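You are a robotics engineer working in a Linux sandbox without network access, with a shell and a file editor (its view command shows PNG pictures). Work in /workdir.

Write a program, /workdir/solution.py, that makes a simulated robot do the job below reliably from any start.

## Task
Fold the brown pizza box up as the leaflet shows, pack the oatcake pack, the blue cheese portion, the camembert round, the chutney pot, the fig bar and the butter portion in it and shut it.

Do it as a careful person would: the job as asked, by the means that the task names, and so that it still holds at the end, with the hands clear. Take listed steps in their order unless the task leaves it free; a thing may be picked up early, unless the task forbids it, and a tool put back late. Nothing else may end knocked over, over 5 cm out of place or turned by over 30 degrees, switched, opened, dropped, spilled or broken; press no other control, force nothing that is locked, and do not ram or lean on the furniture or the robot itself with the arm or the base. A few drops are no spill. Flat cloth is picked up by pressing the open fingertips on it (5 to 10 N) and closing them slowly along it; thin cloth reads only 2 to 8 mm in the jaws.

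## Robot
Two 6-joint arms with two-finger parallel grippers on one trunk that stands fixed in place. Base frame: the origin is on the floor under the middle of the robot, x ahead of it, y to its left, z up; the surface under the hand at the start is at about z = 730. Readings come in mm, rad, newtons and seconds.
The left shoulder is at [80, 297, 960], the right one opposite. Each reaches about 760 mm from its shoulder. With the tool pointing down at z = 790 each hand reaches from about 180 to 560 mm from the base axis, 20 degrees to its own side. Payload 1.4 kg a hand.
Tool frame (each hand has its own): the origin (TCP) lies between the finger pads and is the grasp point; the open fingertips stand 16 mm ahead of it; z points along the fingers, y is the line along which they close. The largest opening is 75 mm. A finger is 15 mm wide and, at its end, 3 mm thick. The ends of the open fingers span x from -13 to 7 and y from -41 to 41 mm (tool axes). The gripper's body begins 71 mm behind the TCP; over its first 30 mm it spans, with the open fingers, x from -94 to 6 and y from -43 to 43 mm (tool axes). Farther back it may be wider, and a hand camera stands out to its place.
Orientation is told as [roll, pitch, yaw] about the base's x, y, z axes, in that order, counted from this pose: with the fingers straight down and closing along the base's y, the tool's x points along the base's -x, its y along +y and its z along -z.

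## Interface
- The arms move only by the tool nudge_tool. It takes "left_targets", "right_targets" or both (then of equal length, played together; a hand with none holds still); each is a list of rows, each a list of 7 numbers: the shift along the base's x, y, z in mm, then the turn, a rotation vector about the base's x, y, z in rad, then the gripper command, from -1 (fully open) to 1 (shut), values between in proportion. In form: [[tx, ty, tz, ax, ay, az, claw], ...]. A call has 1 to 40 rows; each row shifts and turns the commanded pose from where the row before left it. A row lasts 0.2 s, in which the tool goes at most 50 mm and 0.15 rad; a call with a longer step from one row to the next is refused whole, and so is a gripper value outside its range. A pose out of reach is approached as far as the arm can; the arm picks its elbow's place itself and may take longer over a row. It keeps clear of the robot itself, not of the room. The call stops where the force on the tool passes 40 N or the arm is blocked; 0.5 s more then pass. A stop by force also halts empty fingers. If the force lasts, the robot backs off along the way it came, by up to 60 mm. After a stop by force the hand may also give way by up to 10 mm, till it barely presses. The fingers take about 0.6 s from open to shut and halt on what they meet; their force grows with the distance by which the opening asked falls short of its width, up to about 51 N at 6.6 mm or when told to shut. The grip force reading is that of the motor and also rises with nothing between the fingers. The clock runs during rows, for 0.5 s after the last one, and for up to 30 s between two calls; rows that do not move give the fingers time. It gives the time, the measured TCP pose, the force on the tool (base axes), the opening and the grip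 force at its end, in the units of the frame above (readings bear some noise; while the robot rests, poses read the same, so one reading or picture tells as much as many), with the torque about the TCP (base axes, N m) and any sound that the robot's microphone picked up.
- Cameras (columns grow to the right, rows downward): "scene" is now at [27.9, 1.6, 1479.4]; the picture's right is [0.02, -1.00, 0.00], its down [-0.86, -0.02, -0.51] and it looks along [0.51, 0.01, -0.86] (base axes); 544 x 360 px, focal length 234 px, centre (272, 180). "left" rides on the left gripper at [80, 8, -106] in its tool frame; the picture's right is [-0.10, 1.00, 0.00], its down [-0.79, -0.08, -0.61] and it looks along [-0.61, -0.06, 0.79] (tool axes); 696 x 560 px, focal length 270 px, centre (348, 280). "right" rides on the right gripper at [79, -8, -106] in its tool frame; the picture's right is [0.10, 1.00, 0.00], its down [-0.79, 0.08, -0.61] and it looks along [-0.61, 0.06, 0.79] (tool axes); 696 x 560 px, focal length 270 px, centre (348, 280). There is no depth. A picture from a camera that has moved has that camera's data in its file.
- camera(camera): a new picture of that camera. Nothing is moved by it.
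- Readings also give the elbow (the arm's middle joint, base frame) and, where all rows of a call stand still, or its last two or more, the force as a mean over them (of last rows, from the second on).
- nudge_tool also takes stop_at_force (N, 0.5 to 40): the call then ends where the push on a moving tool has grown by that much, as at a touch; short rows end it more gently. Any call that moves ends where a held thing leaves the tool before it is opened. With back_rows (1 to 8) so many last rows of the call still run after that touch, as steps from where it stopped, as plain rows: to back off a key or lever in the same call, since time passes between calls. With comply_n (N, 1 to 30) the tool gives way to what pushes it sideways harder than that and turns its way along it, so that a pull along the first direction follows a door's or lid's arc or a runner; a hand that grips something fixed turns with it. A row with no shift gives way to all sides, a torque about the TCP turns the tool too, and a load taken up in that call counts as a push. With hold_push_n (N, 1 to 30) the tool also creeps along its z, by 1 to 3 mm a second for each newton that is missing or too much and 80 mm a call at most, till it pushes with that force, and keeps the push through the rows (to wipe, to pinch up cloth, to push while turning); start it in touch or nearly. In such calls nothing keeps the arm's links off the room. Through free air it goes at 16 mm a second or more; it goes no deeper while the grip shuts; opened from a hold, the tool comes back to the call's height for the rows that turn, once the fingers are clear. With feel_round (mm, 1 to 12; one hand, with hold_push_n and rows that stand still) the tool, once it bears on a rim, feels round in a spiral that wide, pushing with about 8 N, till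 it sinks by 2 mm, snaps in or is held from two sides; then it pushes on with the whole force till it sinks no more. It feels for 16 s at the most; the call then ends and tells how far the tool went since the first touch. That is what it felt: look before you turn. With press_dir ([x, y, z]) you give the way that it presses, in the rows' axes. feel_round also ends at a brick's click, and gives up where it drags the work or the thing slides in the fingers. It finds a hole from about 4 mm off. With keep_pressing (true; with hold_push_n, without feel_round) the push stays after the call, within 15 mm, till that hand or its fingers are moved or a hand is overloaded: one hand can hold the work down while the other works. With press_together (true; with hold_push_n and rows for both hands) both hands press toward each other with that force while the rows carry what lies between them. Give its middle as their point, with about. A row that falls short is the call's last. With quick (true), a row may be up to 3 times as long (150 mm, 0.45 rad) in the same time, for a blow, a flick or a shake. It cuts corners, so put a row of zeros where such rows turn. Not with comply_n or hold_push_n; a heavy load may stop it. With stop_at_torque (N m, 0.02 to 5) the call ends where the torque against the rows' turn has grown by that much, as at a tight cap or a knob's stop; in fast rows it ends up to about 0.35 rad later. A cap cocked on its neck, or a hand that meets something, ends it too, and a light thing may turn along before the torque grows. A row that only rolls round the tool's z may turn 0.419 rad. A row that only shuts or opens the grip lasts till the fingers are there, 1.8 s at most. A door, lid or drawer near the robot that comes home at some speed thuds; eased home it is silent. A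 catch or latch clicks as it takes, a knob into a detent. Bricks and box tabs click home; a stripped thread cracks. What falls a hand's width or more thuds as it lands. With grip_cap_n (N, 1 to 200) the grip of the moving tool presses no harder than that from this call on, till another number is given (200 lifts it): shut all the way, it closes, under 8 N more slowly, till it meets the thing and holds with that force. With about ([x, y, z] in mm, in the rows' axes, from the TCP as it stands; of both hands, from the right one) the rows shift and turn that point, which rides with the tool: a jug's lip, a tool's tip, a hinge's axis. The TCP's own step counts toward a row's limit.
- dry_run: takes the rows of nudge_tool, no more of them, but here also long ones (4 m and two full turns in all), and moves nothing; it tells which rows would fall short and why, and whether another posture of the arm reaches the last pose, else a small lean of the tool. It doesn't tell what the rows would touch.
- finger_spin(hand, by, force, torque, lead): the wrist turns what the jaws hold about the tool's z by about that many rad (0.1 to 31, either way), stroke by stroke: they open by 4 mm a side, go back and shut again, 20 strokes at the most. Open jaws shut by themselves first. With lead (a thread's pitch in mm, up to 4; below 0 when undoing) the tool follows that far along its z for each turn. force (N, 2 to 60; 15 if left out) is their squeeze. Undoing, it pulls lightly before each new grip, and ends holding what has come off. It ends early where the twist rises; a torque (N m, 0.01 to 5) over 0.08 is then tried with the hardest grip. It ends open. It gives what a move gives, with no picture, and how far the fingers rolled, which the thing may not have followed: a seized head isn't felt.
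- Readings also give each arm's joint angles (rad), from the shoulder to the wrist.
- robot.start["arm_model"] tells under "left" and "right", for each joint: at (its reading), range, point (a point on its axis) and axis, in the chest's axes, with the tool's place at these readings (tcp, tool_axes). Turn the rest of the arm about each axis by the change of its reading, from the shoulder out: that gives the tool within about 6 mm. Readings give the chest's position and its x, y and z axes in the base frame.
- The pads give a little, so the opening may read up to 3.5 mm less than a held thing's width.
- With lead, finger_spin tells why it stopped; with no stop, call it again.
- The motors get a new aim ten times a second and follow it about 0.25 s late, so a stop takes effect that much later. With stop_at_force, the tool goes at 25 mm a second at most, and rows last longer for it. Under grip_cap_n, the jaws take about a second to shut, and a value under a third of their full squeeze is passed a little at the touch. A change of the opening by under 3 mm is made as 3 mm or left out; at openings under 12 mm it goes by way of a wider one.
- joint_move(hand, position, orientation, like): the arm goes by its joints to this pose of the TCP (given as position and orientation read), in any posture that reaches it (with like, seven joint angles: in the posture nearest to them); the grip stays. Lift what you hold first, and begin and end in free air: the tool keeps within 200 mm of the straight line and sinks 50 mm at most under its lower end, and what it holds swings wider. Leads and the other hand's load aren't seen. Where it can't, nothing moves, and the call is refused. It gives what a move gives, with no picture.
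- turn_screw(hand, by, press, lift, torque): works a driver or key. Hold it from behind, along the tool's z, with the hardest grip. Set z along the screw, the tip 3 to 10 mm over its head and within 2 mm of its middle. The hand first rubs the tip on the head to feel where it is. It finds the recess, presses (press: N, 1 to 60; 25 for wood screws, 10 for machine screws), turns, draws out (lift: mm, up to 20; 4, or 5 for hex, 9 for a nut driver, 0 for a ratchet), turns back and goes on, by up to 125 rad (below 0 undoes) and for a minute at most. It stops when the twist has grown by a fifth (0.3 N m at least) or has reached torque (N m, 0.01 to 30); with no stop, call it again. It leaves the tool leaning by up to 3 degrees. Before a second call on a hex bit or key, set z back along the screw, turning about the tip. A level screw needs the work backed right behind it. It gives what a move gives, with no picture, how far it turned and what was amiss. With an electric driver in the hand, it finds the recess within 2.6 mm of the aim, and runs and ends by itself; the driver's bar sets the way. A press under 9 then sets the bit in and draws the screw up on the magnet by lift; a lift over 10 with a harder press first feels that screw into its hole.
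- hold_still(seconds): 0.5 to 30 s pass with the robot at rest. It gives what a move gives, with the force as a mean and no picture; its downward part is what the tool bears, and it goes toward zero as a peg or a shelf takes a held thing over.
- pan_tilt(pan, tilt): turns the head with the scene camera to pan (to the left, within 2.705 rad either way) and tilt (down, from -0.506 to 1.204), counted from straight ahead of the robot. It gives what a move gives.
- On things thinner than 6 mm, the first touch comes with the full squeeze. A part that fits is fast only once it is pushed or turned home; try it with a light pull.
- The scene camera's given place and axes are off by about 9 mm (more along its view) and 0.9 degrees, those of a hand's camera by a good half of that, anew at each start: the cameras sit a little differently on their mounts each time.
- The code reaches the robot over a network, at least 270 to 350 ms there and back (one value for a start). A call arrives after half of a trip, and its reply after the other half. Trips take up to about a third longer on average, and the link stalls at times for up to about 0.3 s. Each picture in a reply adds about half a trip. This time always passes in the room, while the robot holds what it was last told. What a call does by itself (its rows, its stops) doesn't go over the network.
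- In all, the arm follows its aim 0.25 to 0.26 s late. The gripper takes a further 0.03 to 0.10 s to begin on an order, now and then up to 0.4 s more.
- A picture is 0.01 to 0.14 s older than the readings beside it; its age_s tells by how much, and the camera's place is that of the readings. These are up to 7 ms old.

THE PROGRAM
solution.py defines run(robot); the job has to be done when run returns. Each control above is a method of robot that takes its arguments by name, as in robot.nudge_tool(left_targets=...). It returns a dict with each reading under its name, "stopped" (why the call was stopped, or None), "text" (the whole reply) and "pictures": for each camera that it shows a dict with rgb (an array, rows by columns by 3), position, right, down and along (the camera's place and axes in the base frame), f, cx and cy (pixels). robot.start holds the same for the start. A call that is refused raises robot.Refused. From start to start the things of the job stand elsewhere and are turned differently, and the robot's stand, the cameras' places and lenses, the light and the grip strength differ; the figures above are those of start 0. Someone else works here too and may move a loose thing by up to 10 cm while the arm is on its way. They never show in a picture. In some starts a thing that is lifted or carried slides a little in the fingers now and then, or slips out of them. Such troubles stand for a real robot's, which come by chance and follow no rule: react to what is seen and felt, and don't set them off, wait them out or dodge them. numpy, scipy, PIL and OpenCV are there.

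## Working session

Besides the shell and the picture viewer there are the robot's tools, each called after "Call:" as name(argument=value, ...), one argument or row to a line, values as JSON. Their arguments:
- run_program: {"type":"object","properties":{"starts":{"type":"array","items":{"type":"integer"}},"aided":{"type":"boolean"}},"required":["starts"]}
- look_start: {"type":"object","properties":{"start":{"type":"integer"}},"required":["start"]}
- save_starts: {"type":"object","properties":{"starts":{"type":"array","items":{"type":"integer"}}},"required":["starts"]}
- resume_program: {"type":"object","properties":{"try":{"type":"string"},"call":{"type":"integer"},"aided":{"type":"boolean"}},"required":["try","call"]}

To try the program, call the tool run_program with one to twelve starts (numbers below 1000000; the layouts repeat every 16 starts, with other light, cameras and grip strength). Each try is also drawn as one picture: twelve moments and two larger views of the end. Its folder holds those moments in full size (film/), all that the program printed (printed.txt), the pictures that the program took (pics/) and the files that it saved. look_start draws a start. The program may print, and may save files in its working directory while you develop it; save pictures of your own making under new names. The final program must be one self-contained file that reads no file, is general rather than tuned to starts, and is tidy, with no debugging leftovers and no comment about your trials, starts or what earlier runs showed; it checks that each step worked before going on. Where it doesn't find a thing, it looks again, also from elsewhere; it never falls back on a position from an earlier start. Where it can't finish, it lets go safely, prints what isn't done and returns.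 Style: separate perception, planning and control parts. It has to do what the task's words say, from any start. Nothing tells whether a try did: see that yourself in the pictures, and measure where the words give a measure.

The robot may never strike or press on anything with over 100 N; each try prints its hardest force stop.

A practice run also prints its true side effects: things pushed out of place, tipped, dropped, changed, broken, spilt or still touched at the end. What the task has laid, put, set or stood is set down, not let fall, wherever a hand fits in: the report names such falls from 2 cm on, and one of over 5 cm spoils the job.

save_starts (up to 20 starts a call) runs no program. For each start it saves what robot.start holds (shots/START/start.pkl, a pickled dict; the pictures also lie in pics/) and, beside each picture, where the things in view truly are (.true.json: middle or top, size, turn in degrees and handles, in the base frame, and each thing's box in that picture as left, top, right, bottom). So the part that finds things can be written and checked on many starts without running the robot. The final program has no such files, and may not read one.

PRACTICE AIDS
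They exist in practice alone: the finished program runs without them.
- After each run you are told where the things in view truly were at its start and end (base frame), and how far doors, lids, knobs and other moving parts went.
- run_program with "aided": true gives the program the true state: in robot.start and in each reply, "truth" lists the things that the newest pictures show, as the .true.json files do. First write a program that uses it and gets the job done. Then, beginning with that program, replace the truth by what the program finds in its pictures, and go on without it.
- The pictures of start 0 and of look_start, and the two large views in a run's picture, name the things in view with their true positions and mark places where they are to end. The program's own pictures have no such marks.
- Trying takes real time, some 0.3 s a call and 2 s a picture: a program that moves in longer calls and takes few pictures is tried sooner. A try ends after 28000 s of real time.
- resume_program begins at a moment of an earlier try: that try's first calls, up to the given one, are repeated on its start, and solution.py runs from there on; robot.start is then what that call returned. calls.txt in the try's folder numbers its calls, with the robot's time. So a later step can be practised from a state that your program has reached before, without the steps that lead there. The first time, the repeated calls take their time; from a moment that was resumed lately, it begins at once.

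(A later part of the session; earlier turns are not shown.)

```bash
cd /workdir; ls; wc -l src/*.py; cat lg.sh; ls runs | tail -15
```

```text
an21.py
an25.py
cal.py
cal2.py
cal3.pkl
ctl.py
ctl2.py
dev.py
e1.py
e10.py
e11.py
e12.py
e13.py
e14.py
e15.py
e16.py
e17.py
e18.py
e19.py
e2.py
e20.py
e21.py
e22.py
e23.py
e24.py
e25.py
e26.py
e27.py
e28.py
e29.py
e3.py
e30.py
e31.py
e32.py
e33.py
e4.py
e5.py
e6.py
e7.py
e8.py
e9.py
fake.py
fake2.py
fitc.py
fk.sh
free.pkl
g1.py
g2.py
g3.py
g4.py
g5.py
kin.py
lay.py
lg.sh
mb.sh
mk.sh
mont.py
pics
prim.py
prim_037.py
prim_041.py
prim_050.py
prim_old.py
reach.py
rect.py
rp.py
runs
shots
show.py
sm.sh
solution.py
src
start0
t1.py
t10.py
t11.py
t12.py
t13.py
t14.py
t15.py
t2.py
t3.py
t4.py
t5.py
t6.py
t7.py
t8.py
t9.py
top.py
v
x1.py
  219 src/a_geom.py
  395 src/b_see.py
   97 src/c_food.py
  278 src/d_ctl.py
  762 src/e_plan.py
  186 src/f_pack.py
 1937 total
#!/bin/bash
# lg.sh RUN_startK 'step words' [max lines] : log of a step
awk -v w="$2" '/^#/{on=index($0,w)>0} on&&!/taken/' /workdir/runs/$1/log.txt | sed 's/ r([-0-9 ]*)//g; s/-0\b/0/g; s/  */ /g' | cut -c1-${W:-150} | head -${3:-40}
060_start60
060_start62
060_start63
061_start64
061_start65
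061_start66
061_start67
061_start68
061_start69
061_start70
061_start71
061_start72
061_start73
061_start74
061_start77
```

```bash
cd /workdir; cat src/e_plan.py
```

```text
# ====================================================================================== planning

class Frame:
    """The box's axes at a place (x, y, yaw)."""

    def __init__(self, place):
        self.place, self.R = np.array(place, float), turn(UP, place[2])
        self.origin, self.X, self.Y = np.array([place[0], place[1], TABLE]), self.R[:, 0], self.R[:, 1]

    def at(self, x, y, z):
        return self.origin + self.R @ (x, y, z)

    def local(self, points):
        return (points - self.origin) @ self.R

    def front_tool(self, roll, lean):
        """Jaws across the front wall; the fingers point to the front by `roll`, away from the robot by `lean`."""
        along = (self.Y * sin(roll) - UP * cos(roll)) * cos(lean) + self.X * sin(lean)
        return tool_axes(along, self.Y * cos(roll) + UP * sin(roll))

    def on_lid(self, back, lid, x, along, height):
        """A point of the lid for these angles of back wall and lid, `height` off its inner face."""
        wall, top, normal = (np.array([0, -cos(a), sin(a)]) for a in (back, back + lid, back + lid + 90))
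        return self.at(*(np.array([x, -99.2, CARD / 2]) + 49 * wall + along * top + height * normal))


class Crease:
    """The spot where a crease of the lying blank is worked, and the finger that stands inside it."""

    SPOTS = {'near side': (-94, 0, -1), 'far side': (94, 0, 1), 'inner': (-16, 151.5, -1), 'flap': (-25, -336.5, 1),
             'near wing': (-89.6, -257, -1), 'far wing': (89.6, -257, 1)}

    def __init__(self, name, place):
        frame, (x, y, self.finger) = Frame(place), self.SPOTS[name]
        self.name, self.length = name, PANELS[name].length
        self.point, self.out = frame.at(x, y, CARD), frame.R @ PANELS[name].out
        self.axis = cross(self.out, UP)

    def tool(self, roll, lean=0):
        """Jaws across the crease, rolled the way that the panel folds."""
        return tool_axes(self.out * sin(roll) - UP * cos(roll), -self.finger * self.out) @ turn(EY, -lean)

    def astride(self, roll, height, aside=0):
        """Tool pose with the fingertips `height` up a panel that stands at 90 + roll degrees."""
        R = self.tool(roll)
        return self.point - UP * CARD / 2 - height * R[:, 2] - aside * self.finger * R[:, 1], R

    def place_for(self, x, yaw):
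        """The box's place that has this spot at x, and at its present y."""
        return np.r_[(x, self.point[1]) - (turn(UP, yaw) @ [*self.SPOTS[self.name][:2], 0])[:2], yaw]


class Site:
    """Places for the box that suit the arms' reach and keep clear of the table's edge, the tray and the back."""

    def __init__(self, edge, back, tray):
        self.edge = edge
        self.near_crease = max(edge - 4, 314)
        far_x, near_x = np.clip(back - 150, edge + 55, 405), max(edge + 100, 400)
        self.walls = np.array([far_x, min(-220, tray - 232), 0])
        self.front = np.array([near_x, min(-130, tray - 232), 0])
        lid_y = min(-90, tray - 135)
        self.rolled = np.array([near_x, max(self.front[1], min(lid_y, -130)), 0])
        self.near_wing = np.array([(max(edge + 8, 312) if edge > 265 else 326) + 89.6, lid_y, 0])
        self.far_wing = np.array([far_x, lid_y, 0])
        self.packing = np.array([max(edge + 95, 405), lid_y, 0])


def first(options, test):
    for option in options:
        if test(option):
            return option
    raise Interrupted('out of reach')


class Bench:
    """What all steps share: looking, going about, moving the box and trying again."""

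    PARK = {'left': (np.array([300, 370, 930.0]), upright(0)), 'right': (np.array([270, -560, 930.0]), upright(-30))}

    def __init__(self, robot):
        self.body = Body(robot)
        self.left, self.right = self.body.hands
        self.belief = Belief({hand.name: hand.nominal for hand in self.body.hands})
        self.foods, self.site, self.doubts, self.located, self.carried = foods(), None, {}, False, None
        for hand in self.body.hands:
            if hand.name in robot.start['pictures']:
                self.belief.check_mount(self.body.shoot(hand, robot.start['pictures'][hand.name]))
        self.calibrate()

    @property
    def frame(self):
        return Frame(self.belief.place)

    def calibrate(self):
        for hand in self.body.hands:
            hand.calibrate(*self.belief.true_arm(hand.name))

    def persist(self, step, tries):
        """Repeat a step till it reports that it is done; after a mishap, free the hands first."""
        mishap = False
        for _ in range(tries):
            try:
                if mishap:
                    self.free_hands()
                mishap = False
                if step():
                    return True
            except Interrupted:
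                mishap = True
        return False

    def free_hands(self):
        for hand in self.body.hands:
            hand.cancel()
        for hand in self.body.hands:
            if hand.aim.squeeze or hand.tip()[0][2] < TABLE + 150:
                self.body.withdraw(hand)
        self.belief.loosen(10, 3)
        self.park(self.left)

    def travel(self, hand, point, R, width=None, finger=0):
        if hand.adrift and not hand.rows and hand.tip()[0][2] > TABLE + HOVER - 20:
            self.body.regain(hand)
        turns, shifts = panel_poses(self.belief.place, self.belief.angles)
        box = np.einsum('nij,nj->ni', turns[EDGE_PANEL], EDGE_POINT) + shifts[EDGE_PANEL]
        box = box[(box[:, 2] > TABLE + 30) & self.located]
        hand.travel(point, R, width, finger, np.r_[np.c_[box, np.full(len(box), 2)], self.body.other(hand).spheres()])

    def hover(self, hand, point, heading):
        for veer in (0, -25, 25, -50, 50, -75):
            with suppress(Interrupted):
                return self.travel(hand, point, hand.leaned(point, upright(heading + veer)), 60)
        raise Interrupted('out of reach')

    def park(self, hand):
        if norm(hand.aimed_tip()[0] - self.PARK[hand.name][0]) > 30:
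            self.travel(hand, *self.PARK[hand.name])
            self.body.play()

    def stand_clear(self):
        self.free_hands()
        self.park(self.right)
        return True

    def expect(self, name, angle, low=None, high=None):
        """Note what a crease should be at now; with a range, it is sought there at the next inspection."""
        self.belief.set_angle(name, angle, 3)
        self.doubts.pop(name, None)
        if low is not None:
            self.doubts[name] = (low, high)

    def look(self, hand, measure=()):
        """Update the belief from where the hand is, and seek the named creases. Gives the shot, or None."""
        shot = self.body.shoot(hand)
        self.belief.check_mount(shot)
        unknown = {name: self.doubts[name] for name in measure if name in self.doubts}
        if not self.belief.track(shot, unknown, [name for name in self.doubts if name not in unknown]):
            return None
        self.doubts = {name: span for name, span in self.doubts.items() if name not in unknown}
        self.calibrate()
        return shot

    def inspect(self, hand, spot, heading, measure=()):
        """Look at the box with the fingertips at a spot of its frame; search for it if it isn't there."""
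        for _ in range(2):
            point = self.frame.at(*spot)
            self.hover(hand, np.maximum(point, (250, -999, 0)), self.belief.place[2] + heading)
            shot = self.look(hand, measure)
            if shot:
                return shot
            self.search()
        raise Interrupted('box not recognised')

    def confirm(self, hand):
        """Look from where the hand is, before it acts."""
        if not self.look(hand):
            self.free_hands()
            self.search()
            raise Interrupted('box not where expected')

    def search(self):
        """Find the box from high up, wherever it lies on the table."""
        self.park(self.left)
        for x, y, heading in ((380, -270, 0), (370, -170, 10), (340, -380, 15)):
            self.hover(self.right, np.array([x, y, 985.0]), heading)
            shot = self.body.shoot(self.right)
            if self.belief.find(shot, np.arange(280, 640, 8.0), np.arange(-420, 40, 8.0), np.arange(-45, 40, 3.0), self.doubts):
                self.located = True
                self.calibrate()
                return shot
        raise Interrupted('box not found')

    def seek_foods(self, shot, wanted, spots, least=0.5):
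        """Update the places of those foods that show near the spots; gives the others."""
        camera, missing = self.belief.camera(shot)[0], []
        for food in wanted:
            place, quality = food.seek(shot, camera, spots)
            if quality > least:
                food.place = place
            else:
                missing.append(food)
        return missing

    def food_shot(self, hand):
        shot = self.body.shoot(hand)
        shot.mask_robot(*self.belief.camera(shot)[:2])
        return shot

    def scout(self, wanted):
        """Look for foods over the tray's side of the table, from one place after another."""
        for x, y, heading in ((370, 130, -20), (420, 210, -10), (330, 20, -20), (300, 200, 10), (420, 60, -60)):
            if wanted:
                self.hover(self.left, np.array([x, y, 930.0]), heading)
                wanted = self.seek_foods(self.food_shot(self.left), wanted, spots_around((460, 130), 250))
        return wanted

    def survey(self):
        """Find box, foods and table edge; the views from all sides also calibrate the arms."""
        shots = [self.search(), self.inspect(self.right, (-20, -150, 115), 70)]
        self.hover(self.left, np.array([370, 130, 945.0]), -20)
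        shots += [self.inspect(self.right, (-30, -90, 95), -30), self.look(self.left) or self.food_shot(self.left)]
        missing = self.scout(self.seek_foods(shots[-1], self.foods, spots_around((460, 130), 250)))
        places = np.array([food.place[:2] for food in self.foods if food not in missing], 'f4')
        if len(places) < 4:
            return False
        centre, size, angle = cv2.minAreaRect(places)
        tray = cv2.boxPoints((centre, np.add(size, 100), angle))[:, 1].min()
        turns, shifts = panel_poses(self.belief.place, self.belief.angles)
        blank = EDGE_POINT @ turns[0].T + shifts[0]
        edge = table_edge([(shot, self.belief.camera(shot)[0]) for shot in shots])
        self.site = Site(edge, blank[:, 0].max(), max(tray, blank[:, 1].max()))
        self.park(self.left)
        return True

    def drag(self, shift):
        """Slide the flat blank under a fingertip."""
        hand, start = self.right, self.frame.at(-35, -55, CARD)
        end = start + 1.1 * shift
        facing = upright(hand.bearing(start))
        R, last = hand.leaned(start + 3 * UP, hand.leaned(start + HOVER * UP, facing)), hand.leaned(end, facing)
        self.travel(hand, start + HOVER * UP, R, 12)
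        hand.go(start + 6 * UP, speed=90)
        hand.go(start, force=-9 * UP)
        hand.go(start + 4 * unit(shift), force=3.5 * unit(shift) - 9 * UP)
        hand.go(end, last, force=3.5 * unit(shift) - 9 * UP, speed=50)
        hand.rest(1)
        hand.go()
        hand.go(end + HOVER * UP, hand.leaned(end + HOVER * UP, last))
        self.body.play()
        self.belief.place[:2] += shift[:2]
        self.belief.loosen(6 + 0.15 * norm(shift), 3)

    def grip_side(self, name, y, roll, lean=0):
        """Take a standing side wall by its faces."""
        hand, crease = self.right, Crease(name, self.belief.place)
        point = crease.point + y * self.frame.Y + 20 * UP
        lean = first(range(lean, -20, -3), lambda a: all(hand.reaches(point + z * UP, crease.tool(roll, a), 0, 50) for z in (0, 52)))
        self.travel(hand, point + 52 * UP + 3 * crease.out, crease.tool(roll, lean), 50)
        hand.go(point + 3 * crease.out, speed=80)
        hand.go(point, width=3, squeeze=SHUT)
        hand.rest(4)
        self.body.play(cap=200)
        if not hand.holds(1, 10):
            raise Interrupted('missed the side wall')
        self.expect(name, 89)

    def shift(self, hands, end, start=None):
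        """Carry the held box over the table to another place."""
        start = self.frame if start is None else Frame(start)
        way = end - start.place
        count = int(norm(way * [1, 1, 5]) / 20) + 1
        for hand in hands:
            (point, R), force = hand.aimed_tip(hand.aim.finger), hand.aim.force
            for share in np.arange(1, count + 1) / count:
                frame = Frame(start.place + way * share)
                hand.go(frame.at(*start.local(point)), frame.R @ start.R.T @ R, force=force, speed=200)
            hand.rest(1)
        self.belief.place[:] = end
        self.belief.loosen(4, 1 + 0.15 * abs(way[2]))

    def let_go(self, hand, width=40):
        hand.go()
        hand.go(width=width)
        hand.rest(1)
        point, R = hand.aimed_tip(hand.aim.finger)
        point = np.r_[point[:2], max(TABLE + HOVER + 4, point[2] + 20)]
        hand.go(point, hand.leaned(point, R))
        self.body.play(cap=200)

    def leeway(self, place, slack):
        """Twice the slack for a place to which the box has been carried already."""
        return np.multiply(slack, 2 if np.array_equal(place, self.carried) else 1)

    def astray(self, place, slack=(18, 30, 7)):
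        return (abs(self.belief.place - place) > self.leeway(place, slack)).any()

    def carry(self, place):
        """Move the box by its near side wall."""
        self.grip_side('near side', 20, -1)
        self.shift([self.right], place)
        self.let_go(self.right)
        self.carried = place
        self.expect('near side', 84)


class Folder:
    """Folds the blank as the leaflet shows."""

    PINCHES = [(17, 6, 0.3), (21, 6, 0.1), (14, 4, 0.3)]    # squeeze, inward pull and share of the push, try by try

    # The inner fingertip's marks for the front strip: y, z, roll, width, and push along y and z. The front wall is
    # raised by its own face. Then the outer finger backs it from below its top, while the inner one presses close
    # beside the narrow rim, so that the rim folds over the ears before the inner wall comes down.
    UNDER_STRIP = [(217, 40, -42, 0, 0, 0), (213, 7, -42, 0, 0, 0), (170, 8, -44, 0, -1.5, 0)]
    FRONT_UP = [(143, 22, -50, 0, -2.5, 3), (126, 36, -54, 0, -4, 2), (102, 40, -55, 0, -5, -1.5)]
    OVER_RIM = [(100, 58, -55, 24, -5, 1.5), (92, 68, -55, 42, -5, 0.5), (80, 72, -55, 50, -5.5, -1), (72, 66, -56, 52, -5, -2.5)]
    RIM_DOWN = [(89, 63, -60, 23, -4, -4), (86, 55, -52, 23, -5, -9), (84, 47, -44, 23, -5, -14), (81, 38, -30, 23, -4, -15),
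                (78, 22, -4, 23, -2, -7)]

    def __init__(self, bench):
        self.bench, self.body, self.belief = bench, bench.body, bench.belief
        self.left, self.right = bench.left, bench.right
        self.overfolds, self.passes = dict.fromkeys(NAMES, 0), dict.fromkeys(NAMES, -1)

    def measure(self, name):
        """The angle of a crease of the lying blank, seen from where its panel isn't edge on."""
< truncated lines 330-433 >
...       if angle < 17 and self.passes[name] % 2 == 0:
            self.lift(crease)
        elif angle < 23:
            self.roll_up(crease, max(angle, 8))
        else:
            self.bend_over(crease, angle, top, work, end)

    def stands(self, name):
        return self.measure(name) > 70 and self.overfolds[name] > 0 or self.overfolds[name] > 2

    def near_side(self):
        name, site = 'near side', self.bench.site
        if self.stands(name):
            return True
        crease = Crease(name, self.belief.place)
        miss = site.near_crease + 10 - crease.point[0]
        if self.belief.angle(name) < 50 and not -22 < miss < 12:
            return self.bench.drag(np.array([miss, -8, 0]))
        work = np.array([max(site.edge + 40, 360), site.walls[1], 0])
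        self.work_on(name, 56, work, site.walls)

    def far_side(self):
        if self.stands('far side'):
            return True
        if self.bench.astray(self.bench.site.walls, (22, 45, 12)):
            return self.bench.carry(self.bench.site.walls)
        self.work_on('far side', 58, None, self.bench.site.walls)

    def pin(self, spot, bearings):
        """Press the blank down with a left fingertip, the hand slanting out of the right one's way."""
        hand, point = self.left, self.bench.frame.at(*spot, CARD)
        ways = [turn(UP, bearing) @ self.bench.frame.X for bearing in bearings]
        R = first((tool_axes(out * sin(slant) - UP * cos(slant), -out) for out in ways for slant in range(48, 70, 3)),
                  lambda R: all(hand.reaches(point + p, R, 1, 26) for p in (10 * R[:, 2], HOVER * UP)))
        self.bench.travel(hand, point + HOVER * UP, R, 26, 1)
        hand.go(point + 3 * UP, speed=90)
        hand.rest(1)
        hand.go(point, force=-8 * UP)
        self.body.play(slack=25)

    def turn_ear(self, name):
        """Take an ear from above and turn it in about its crease, far past square."""
        hand, frame = self.right, self.bench.frame
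        sx, sy = np.sign(PANELS[name].outline.mean(0)[:2])
        found = self.belief.angle(name)

        def pose(lean, angle, rise=0):
            axis = UP * cos(lean) + sx * frame.X * sin(lean)
            ear = turn(axis, sx * sy * angle) @ (sy * frame.Y)
            return frame.at(94 * sx, 95.5 * sy, CARD / 2) + 22 * axis + 42 * ear + rise * UP, tool_axes(-axis, cross(sx * ear, axis))

        lean = first(np.arange(4 if sx < 0 else 0, -12, -2), lambda a: all(hand.reaches(*pose(a, *p)) for p in ((40, 0), (85, 50))))
        start = first(found + np.arange(0, 20, 2), lambda a: all(hand.reaches(*pose(lean, a, z)) for z in (0, 50)))
        top = first(range(150, 110, -3), lambda a: hand.reaches(*pose(lean, a)))
        self.bench.travel(hand, *pose(lean, start, 50), 45 + 1.5 * (start - found))
        hand.go(*pose(lean, start), speed=80)
        hand.go(width=3, squeeze=10)
        hand.rest(3)
        self.body.play(cap=18)
        self.bench.expect(name, found, -15, 100)
        self.belief.loosen(3, 1)
        if not hand.holds(1, 10):
            return self.bench.let_go(hand, 45)
        for angle in np.arange(top, start, -7.5)[::-1]:
            hand.go(*pose(lean, angle), moment=-0.15 * sx * sy * pose(lean, 0)[1][:, 2], swing=0.7)
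        self.body.wait(12 if sy > 0 else 2)
        for angle in np.arange(top, 84, -7.5)[1:]:
            hand.go(*pose(lean, angle), swing=0.7)
        hand.rest(1)
        self.body.play()
        held = hand.holds(1, 10)
        self.bench.let_go(hand, 28)
        self.bench.expect(name, *((86, 60, 100) if held else (found, -15, 100)))

    def ears(self, side, spot, bearings):
        """Turn both ears of a side in, with the blank pinned at a spot."""
        bench, names = self.bench, (side + ' front ear', side + ' back ear')
        bench.inspect(self.right, (0, -60, HOVER + 20), 90, names[:1])
        if names[1] in bench.doubts:
            bench.inspect(self.right, (0, -30, HOVER + 20), -80, names)
        open_ears = [name for name in names if self.belief.angle(name) < 66]
        if not open_ears:
            return True
        if bench.astray(bench.site.walls):
            return bench.carry(bench.site.walls)
        bench.hover(self.right, bench.frame.at(0, -70, HOVER + 20), 90)
        self.pin(spot, bearings)
        for name in open_ears:
            bench.confirm(self.right)
            self.turn_ear(name)
        self.left.go()
        self.left.go(self.left.aimed_tip(1)[0] + HOVER * UP)
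        bench.park(self.left)

    def near_ears(self):
        return self.ears('near', (70, 185), (-100, -90))

    def far_ears(self):
        site = self.bench.site
        return self.ears('far', (max(site.edge + 30 - site.walls[0], -60), 142), (-44, -52, -60, -68))

    def front_edge(self):
        """Raise the end of the front strip, so that a finger gets under it."""
        angle = self.measure('inner') + self.belief.angle('rim')
        crease = Crease('inner', self.belief.place)
        if angle > 14:
            return True
        self.belief.set_angle('rim', 3, 3)
        self.passes['inner'] += 1
        if angle < 7:
            self.lift(crease, 14, 36)
        else:
            self.roll_up(crease, angle, 42, 9)

    def front_wall(self):
        """While the right hand holds the near side upright, roll the front strip over the ears and seat its tabs."""
        bench, hand, site = self.bench, self.left, self.bench.site
        bench.inspect(self.right, (-30, -20, HOVER + 10), 90)
        bench.grip_side('far side', -10, 6)
        bench.let_go(self.right, 30)
        self.belief.loosen(3, 1)
        bench.inspect(self.right, (-30, -20, HOVER + 10), 90)
        bench.grip_side('near side', -45, 0, 22)
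        bench.shift([self.right], site.front)
        self.press_side()
        bench.travel(hand, bench.frame.at(-5, 225, HOVER), bench.frame.front_tool(-42, 8), 0, -1)
        bench.confirm(self.right)
        bench.confirm(hand)
        self.body.heard = ''
        bench.expect('front', 45, 0, 100)
        self.sweep(self.UNDER_STRIP, self.FRONT_UP)
        if bench.astray(site.rolled, (99, 50, 99)):
            self.right.go(force=5 * bench.frame.Y - 3 * UP)
            self.body.play()
            bench.shift([self.right, hand], site.rolled)
            self.press_side()
            bench.look(self.right)
        self.sweep(self.OVER_RIM, self.RIM_DOWN)
        latched = self.seat_tabs()
        bench.let_go(hand, 36 if latched else 75)
        bench.park(hand)
        if latched:
            for name, angle in (('front', 90), ('rim', 86), ('inner', 94), ('near side', 89), ('far side', 89)):
                bench.expect(name, angle)
            self.right.go(moment=-0.25 * bench.frame.Y)
            bench.shift([self.right], site.near_wing)
        bench.let_go(self.right)
        return latched

    def press_side(self):
        frame = self.bench.frame
        self.right.go(force=2.5 * frame.Y - 14 * UP, moment=0.15 * frame.Y)

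    def sweep(self, *paths):
        """Lead the inner left fingertip through the marks of these paths."""
        hand, frame = self.left, self.bench.frame
        for marks in paths:
            lean = first(range(6, 50, 2), lambda a: all(hand.reaches(frame.at(-5, y, z), frame.front_tool(roll, a - 2), -1, width + 15)
                                                        for y, z, roll, width, *_ in marks))
            for y, z, roll, width, along, up in marks:
                hand.go(frame.at(-5, y, z), frame.front_tool(roll, lean), width, finger=-1, force=along * frame.Y + up * UP, speed=60)
                hand.rest(1)
                if y < 200:
                    self.body.play()

    def seat_tabs(self):
        """Squeeze the double wall flat at its foot, then ease the grip and stroke it down till both tabs have clicked."""
        hand, frame = self.left, self.bench.frame
        for cap, push in ((12, 19), (15, 23), (8, 15), (18, 26)):
            for _ in range(3):
                high = hand.tip(-1)[0][2] - TABLE - 13
                if abs(high) > 3.5:
                    hand.go(force=hand.aim.force - np.clip(0.45 * high, -4, 6) * UP)
                    hand.rest(1)
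                    self.body.play()
            hand.go(frame.at(-5, 96, 12), width=8, squeeze=SHUT, finger=0, force=-frame.Y - UP, speed=40)
            hand.rest(6)
            self.body.play(cap=200)
            hand.rest(2)
            hand.go(frame.at(-5, 96, 6), force=-frame.Y - push * UP, speed=40)
            hand.rest(4)
            self.body.play(cap=cap)
            if self.body.heard.count('click') >= 2:
                return True
            hand.go(force=-2 * UP)
            hand.go(frame.at(-5, 76, 15), width=40, finger=-1, force=frame.Y, speed=40)
            self.body.play()
        return 'click' in self.body.heard

    def flap(self):
        site = self.bench.site
        if self.stands('flap'):
            return True
        if self.bench.astray(site.near_wing, (35, 60, 15)):
            return self.bench.carry(site.near_wing)
        self.work_on('flap', 52, None, site.near_wing)

    def near_wing(self):
        name, site = 'near wing', self.bench.site
        if self.stands(name):
            return True
        crease = Crease(name, self.belief.place)
        if abs(crease.point[0] - Crease(name, site.near_wing).point[0]) > self.bench.leeway(site.near_wing, 14):
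            return self.bench.carry(site.near_wing)
        self.work_on(name, 61, crease.place_for(*((258, -10) if site.edge > 310 else (238, -3))), site.far_wing)

    def far_wing(self):
        site = self.bench.site
        if self.stands('far wing'):
            return True
        if self.bench.astray(site.far_wing, (22, 60, 12)):
            return self.bench.carry(site.far_wing)
        self.work_on('far wing', 60, None, site.packing)

    def hold_front(self):
        """Clamp the front wall with the left hand and press it on the table."""
        hand, bench = self.left, self.bench
        for arrived in (False, True):
            frame = bench.frame
            point = frame.at(-5, 95, 26)
            lean = first(range(6, 45, 2), lambda a: all(hand.reaches(point + z * UP, frame.front_tool(-2, a - 2)) for z in (0, 55)))
            bench.travel(hand, point + 52 * UP, frame.front_tool(-2, lean), 45)
            if not arrived:
                bench.confirm(hand)
        hand.go(point, speed=80)
        hand.go(width=9, squeeze=SHUT)
        hand.rest(3)
        hand.go(force=-10 * UP)
        self.body.play(cap=200)
        if not hand.holds(5, 16):
            raise Interrupted('missed the front wall')

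    def back_wall(self):
        """Swing the lid up by its near wing, which folds the back wall; it then stands half open."""
        bench, hand = self.bench, self.right
        if 'back' in bench.doubts:
            bench.inspect(hand, (-150, -120, 150), 0, ['back'])
            if self.belief.angle('back') > 25:
                return True
        bench.inspect(hand, (0, -200, HOVER + 10), 90)
        if bench.astray(bench.site.packing, (25, 30, 9)):
            return bench.carry(bench.site.packing)
        self.hold_front()
        frame, start = bench.frame, self.belief.angle('back')

        def pose(angle, rise=0):
            point = frame.on_lid(0.9 * angle, 0.1 * angle, -92, 152, 20) + rise * UP
            tools = (turn(frame.X, roll) @ upright(frame.place[2] + 90) for roll in np.arange(10 - 0.15 * angle, -30, -3))
            return point, first(tools, lambda R: hand.reaches(point, R))

        bench.travel(hand, *pose(start, 55), 40)
        hand.go(*pose(start), speed=70)
        hand.go(width=3, squeeze=20)
        hand.rest(4)
        self.body.play(cap=16)
        if not hand.holds(1, 10):
            raise Interrupted('missed the wing')
        bench.expect('back', 45, 0, 80)
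        self.belief.set_angle('lid', 3, 4)
        for angle in np.linspace(start, 100, 16)[1:]:
            hand.go(*pose(angle))
        self.body.wait(4)
        for angle in np.linspace(100, 45, 9)[1:]:
            hand.go(*pose(angle))
        hand.go(width=26)
        hand.rest(2)
        hand.go(hand.aimed_tip()[0] + 60 * (frame.Y * cos(45) + UP * sin(45)))
        self.body.play(cap=200)
        bench.let_go(self.left)
        self.belief.loosen(5, 1.5)

    def shut(self):
        """Push the lid over from behind; the left hand holds the box, then guides the flap in."""
        bench, hand = self.bench, self.right
        bench.park(hand)
        self.hold_front()
        frame, x = bench.frame, -10
        end = frame.local(frame.on_lid(self.belief.angle('back'), self.belief.angle('lid'), x, 188, 0))

        def behind(y, z, roll):
            point = frame.at(x, y, z)
            return point, frame.front_tool(roll, first(range(20, 70, 4), lambda a: hand.reaches(point, frame.front_tool(roll + 3, a - 3))))

        bench.travel(hand, *behind(min(end[1] - 45, -300), 110, 62), 0)
        bench.expect('back', 55, 0, 95)
        hand.go(*behind(-200, 108, 62))
        hand.go(*behind(-120, 98, 58), force=3 * frame.Y - UP)
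        self.left.rest(6)
        self.left.go(force=-10 * UP - 2 * frame.Y, moment=0.3 * frame.X)
        self.body.play()

        def press(angle, along, roll, forward, down):
            hand.go(frame.on_lid(90, angle, x, along, -4), frame.front_tool(roll, 20), force=forward * frame.Y - down * UP, speed=40)
            hand.rest(3)

        press(20, 48, 52, 4.5, 3)
        press(38, 48, 45, 3, 6)
        self.body.play()
        guide = frame.front_tool(-32, first(range(10, 45, 2), lambda a: self.left.reaches(frame.at(0, 84, 56), frame.front_tool(-32, a - 2))))
        self.left.go()
        self.left.go(width=28)
        self.left.rest(1)
        self.left.go(frame.at(-5, 104, 64), frame.front_tool(-20, 0) @ frame.front_tool(-32, 0).T @ guide)
        self.left.go(frame.at(0, 100, 64), guide, 0)
        self.left.go(frame.at(0, 84, 56), speed=40)
        self.left.rest(2)
        self.body.settle(self.left)
        press(52, 48, 38, 3, 8)
        press(64, 50, 32, 2.5, 9)
        self.body.play()
        bench.expect('back', 88)
        for push in (2, 5, 8):
            press(78, 53, 26, 2 + 0.5 * push, 11)
            self.left.go(force=-push * frame.Y)
            bench.expect('lid', 78, 35, 95)
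            bench.look(self.left, ['lid'])
            if self.belief.angle('lid') > 79.5:
                break
        self.left.go(frame.at(0, 104, 66))
        self.left.go(frame.at(0, 170, 100))
        self.body.play()
        press(84, 54, 22, 0, 14)
        press(90, 54, 20, 0, 16)
        self.body.wait(5)
        hand.go()
        hand.go(hand.aimed_tip()[0] + 80 * UP, frame.front_tool(10, 20), speed=70)
        bench.expect('lid', 90, 20, 95)
        self.belief.loosen(5, 1.5)
        bench.inspect(self.left, (-30, 150, 90), -70, ['lid'])
        return self.belief.angle('lid') > 85
```

```bash
cd /workdir; sed -n 326,440p src/e_plan.py
```

```text
        self.overfolds, self.passes = dict.fromkeys(NAMES, 0), dict.fromkeys(NAMES, -1)

    def measure(self, name):
        """The angle of a crease of the lying blank, seen from where its panel isn't edge on."""
        x, y, _ = Crease.SPOTS[name]
        outside = 20 if 'far' in name else 100 if 'near' not in name else 70 if self.belief.angle(name) < 60 else -60
        spot = np.array([x, y, HOVER + 6]) + outside * PANELS[name].out
        self.bench.inspect(self.right, spot, 0 if name in ('inner', 'flap') else 90, [name])
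        return self.belief.angle(name)

    def land(self, crease, inset, roll, push, load, width):
        """Press the inner finger on the card beside a crease, the outer one beyond the panel's edge."""
        hand, point = self.right, crease.point - inset * crease.out
        self.bench.travel(hand, point + (HOVER - 5) * UP, crease.tool(roll), width, crease.finger)
        hand.go(point + 20 * UP, speed=80)
        hand.rest(1)
        self.body.settle(hand, cap=200)
        hand.go(point + 2 * UP, speed=35)
        hand.rest(1)
        hand.go(point, force=-push * UP, load=load * crease.finger)
        self.body.play()
        self.belief.loosen(9, 2.5)

    def leave(self, crease, roll, width):
        hand = self.right
        point = hand.aimed_tip(crease.finger)[0]
        hand.go(point, crease.tool(roll), hand.width, 2, force=-6 * UP)
        hand.go(width=width, force=-6 * UP)
        hand.go(point + 5 * UP)
        hand.go(point + HOVER * UP, crease.tool(0))
        self.body.play(cap=200)

    def lift(self, crease, inset=18, top=24):
        """Pinch a flat panel's edge against the finger that pins the card, and roll it off the table."""
        hand, (cap, pull, load) = self.right, self.PINCHES[self.passes[crease.name] // 2 % len(self.PINCHES)]
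        self.bench.expect(crease.name, 12, 0, 40)
        self.land(crease, inset, -4, 21, load - 0.1, min(crease.length + inset + 10, 75))
        hand.go(width=crease.length + inset - 2, squeeze=8, force=-21 * UP - pull * crease.out, load=load * crease.finger)
        hand.rest(2)
        self.body.play(cap=cap)
        hand.go(R=crease.tool(8), width=hand.width, squeeze=25, force=-21 * UP - pull * crease.out, swing=0.14)
        hand.go(R=crease.tool(top), force=-19 * UP - 2 * crease.out, swing=0.25)
        self.body.play()
        self.leave(crease, top - 12, 75)

    def roll_up(self, crease, angle, top=52, inset=8):
        """Hold a lifted panel between its edge and its crease, and roll it further."""
        hand, out = self.right, crease.out
        top = first(range(top, 20, -2), lambda roll: hand.reaches(crease.point, crease.tool(roll + 1), crease.finger, 45))
        width = inset + crease.length * cos(angle + 3) + 1.5 * sin(angle)
        self.bench.expect(crease.name, 28, 0, 48)
        self.land(crease, inset, -3, 19, 0.6 if angle < 15 else 1, min(width + 18, 75))
        hand.go(crease.point - (inset - 3) * out, width=width, squeeze=10, force=-19 * UP - 2 * out)
        hand.rest(3)
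        self.body.play(cap=11)
        hand.go(R=crease.tool(0.4 * top), width=hand.width, squeeze=25, force=-18 * UP - out, moment=0.25 * crease.axis, swing=0.3)
        self.body.play(cap=14)
        hand.go(R=crease.tool(top), width=hand.width, squeeze=25, force=-15 * UP, moment=0.4 * crease.axis, swing=0.25)
        self.body.play(cap=17)
        self.leave(crease, top - 22, 68)

    def bend_over(self, crease, angle, top, work, end):
        """Take a half-raised panel by its faces and, with the box at `work`, bend it so far over that it
        springs back to upright. The box is left at `end`."""
        hand, name, length = self.right, crease.name, crease.length
        roll = first(np.arange(max(-14, angle - 92), 12, 2), lambda r: all(hand.reaches(*crease.astride(r, h, 20)) for h in (10, 70)))
        gap = 90 + roll - angle
        inner, outer = -8 if angle < 60 else -18, max(length * sin(gap), 0) + 18
        low = max(outer * np.tan(rad(-roll)) + 1, 4)
        height = np.clip(length * (1 - cos(gap)) + low - 3, 10, length - 20)
        if angle > 60:
            low = height = length - 26
        point, R = crease.astride(roll, low, (inner + outer) / 2)
        self.bench.travel(hand, point + 64 * UP, R, outer - inner)
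        hand.go(point + 40 * UP, speed=70)
        hand.rest(1)
        self.body.settle(hand, cap=200)
        self.bench.expect(name, angle, 0, 100)
        self.belief.loosen(8, 2)
        hand.go(point, speed=45)
        hand.go(force=-2 * UP)
        hand.go(*crease.astride(roll, height), 3, SHUT, force=-5 * UP, moment=0.4 * crease.axis, speed=70)
        hand.rest(5)
        self.body.play()
        if not hand.holds(1.2, 12):
            return self.bench.let_go(hand, 70)
        for r in (max(roll, 4), 13, 22):
            hand.go(*crease.astride(r, height), force=-2 * UP, moment=0.4 * crease.axis)
        if work is not None:
            self.bench.shift([hand], work)
            crease = Crease(name, work)
        top = first(range(top, 20, -1), lambda r: hand.reaches(*crease.astride(r + 1, height)))
        for r in np.linspace(22, top, 7)[1:]:
            hand.go(*crease.astride(r, height), force=-6 * UP, moment=0.7 * crease.axis)
        self.body.wait(10)
        self.overfolds[name] += hand.holds(1.2, 12) and hand.tip()[1][:, 2] @ crease.out > sin(40)
        for r in np.linspace(top, 15, 7)[1:]:
            hand.go(*crease.astride(r, height), force=-UP * r / top * 3)
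        self.bench.shift([hand], end)
        hand.go(*Crease(name, end).astride(4, height))
        self.bench.let_go(hand)
        self.bench.expect(name, 85, 55, 100)

    def work_on(self, name, top, work, end):
        """One pass on a flat panel, by how far it has got; True once it stands."""
        crease, angle = Crease(name, self.belief.place), self.belief.angle(name)
        self.passes[name] += 1
        if angle < 17 and self.passes[name] % 2 == 0:
            self.lift(crease)
        elif angle < 23:
            self.roll_up(crease, max(angle, 8))
        else:
            self.bend_over(crease, angle, top, work, end)

    def stands(self, name):
```

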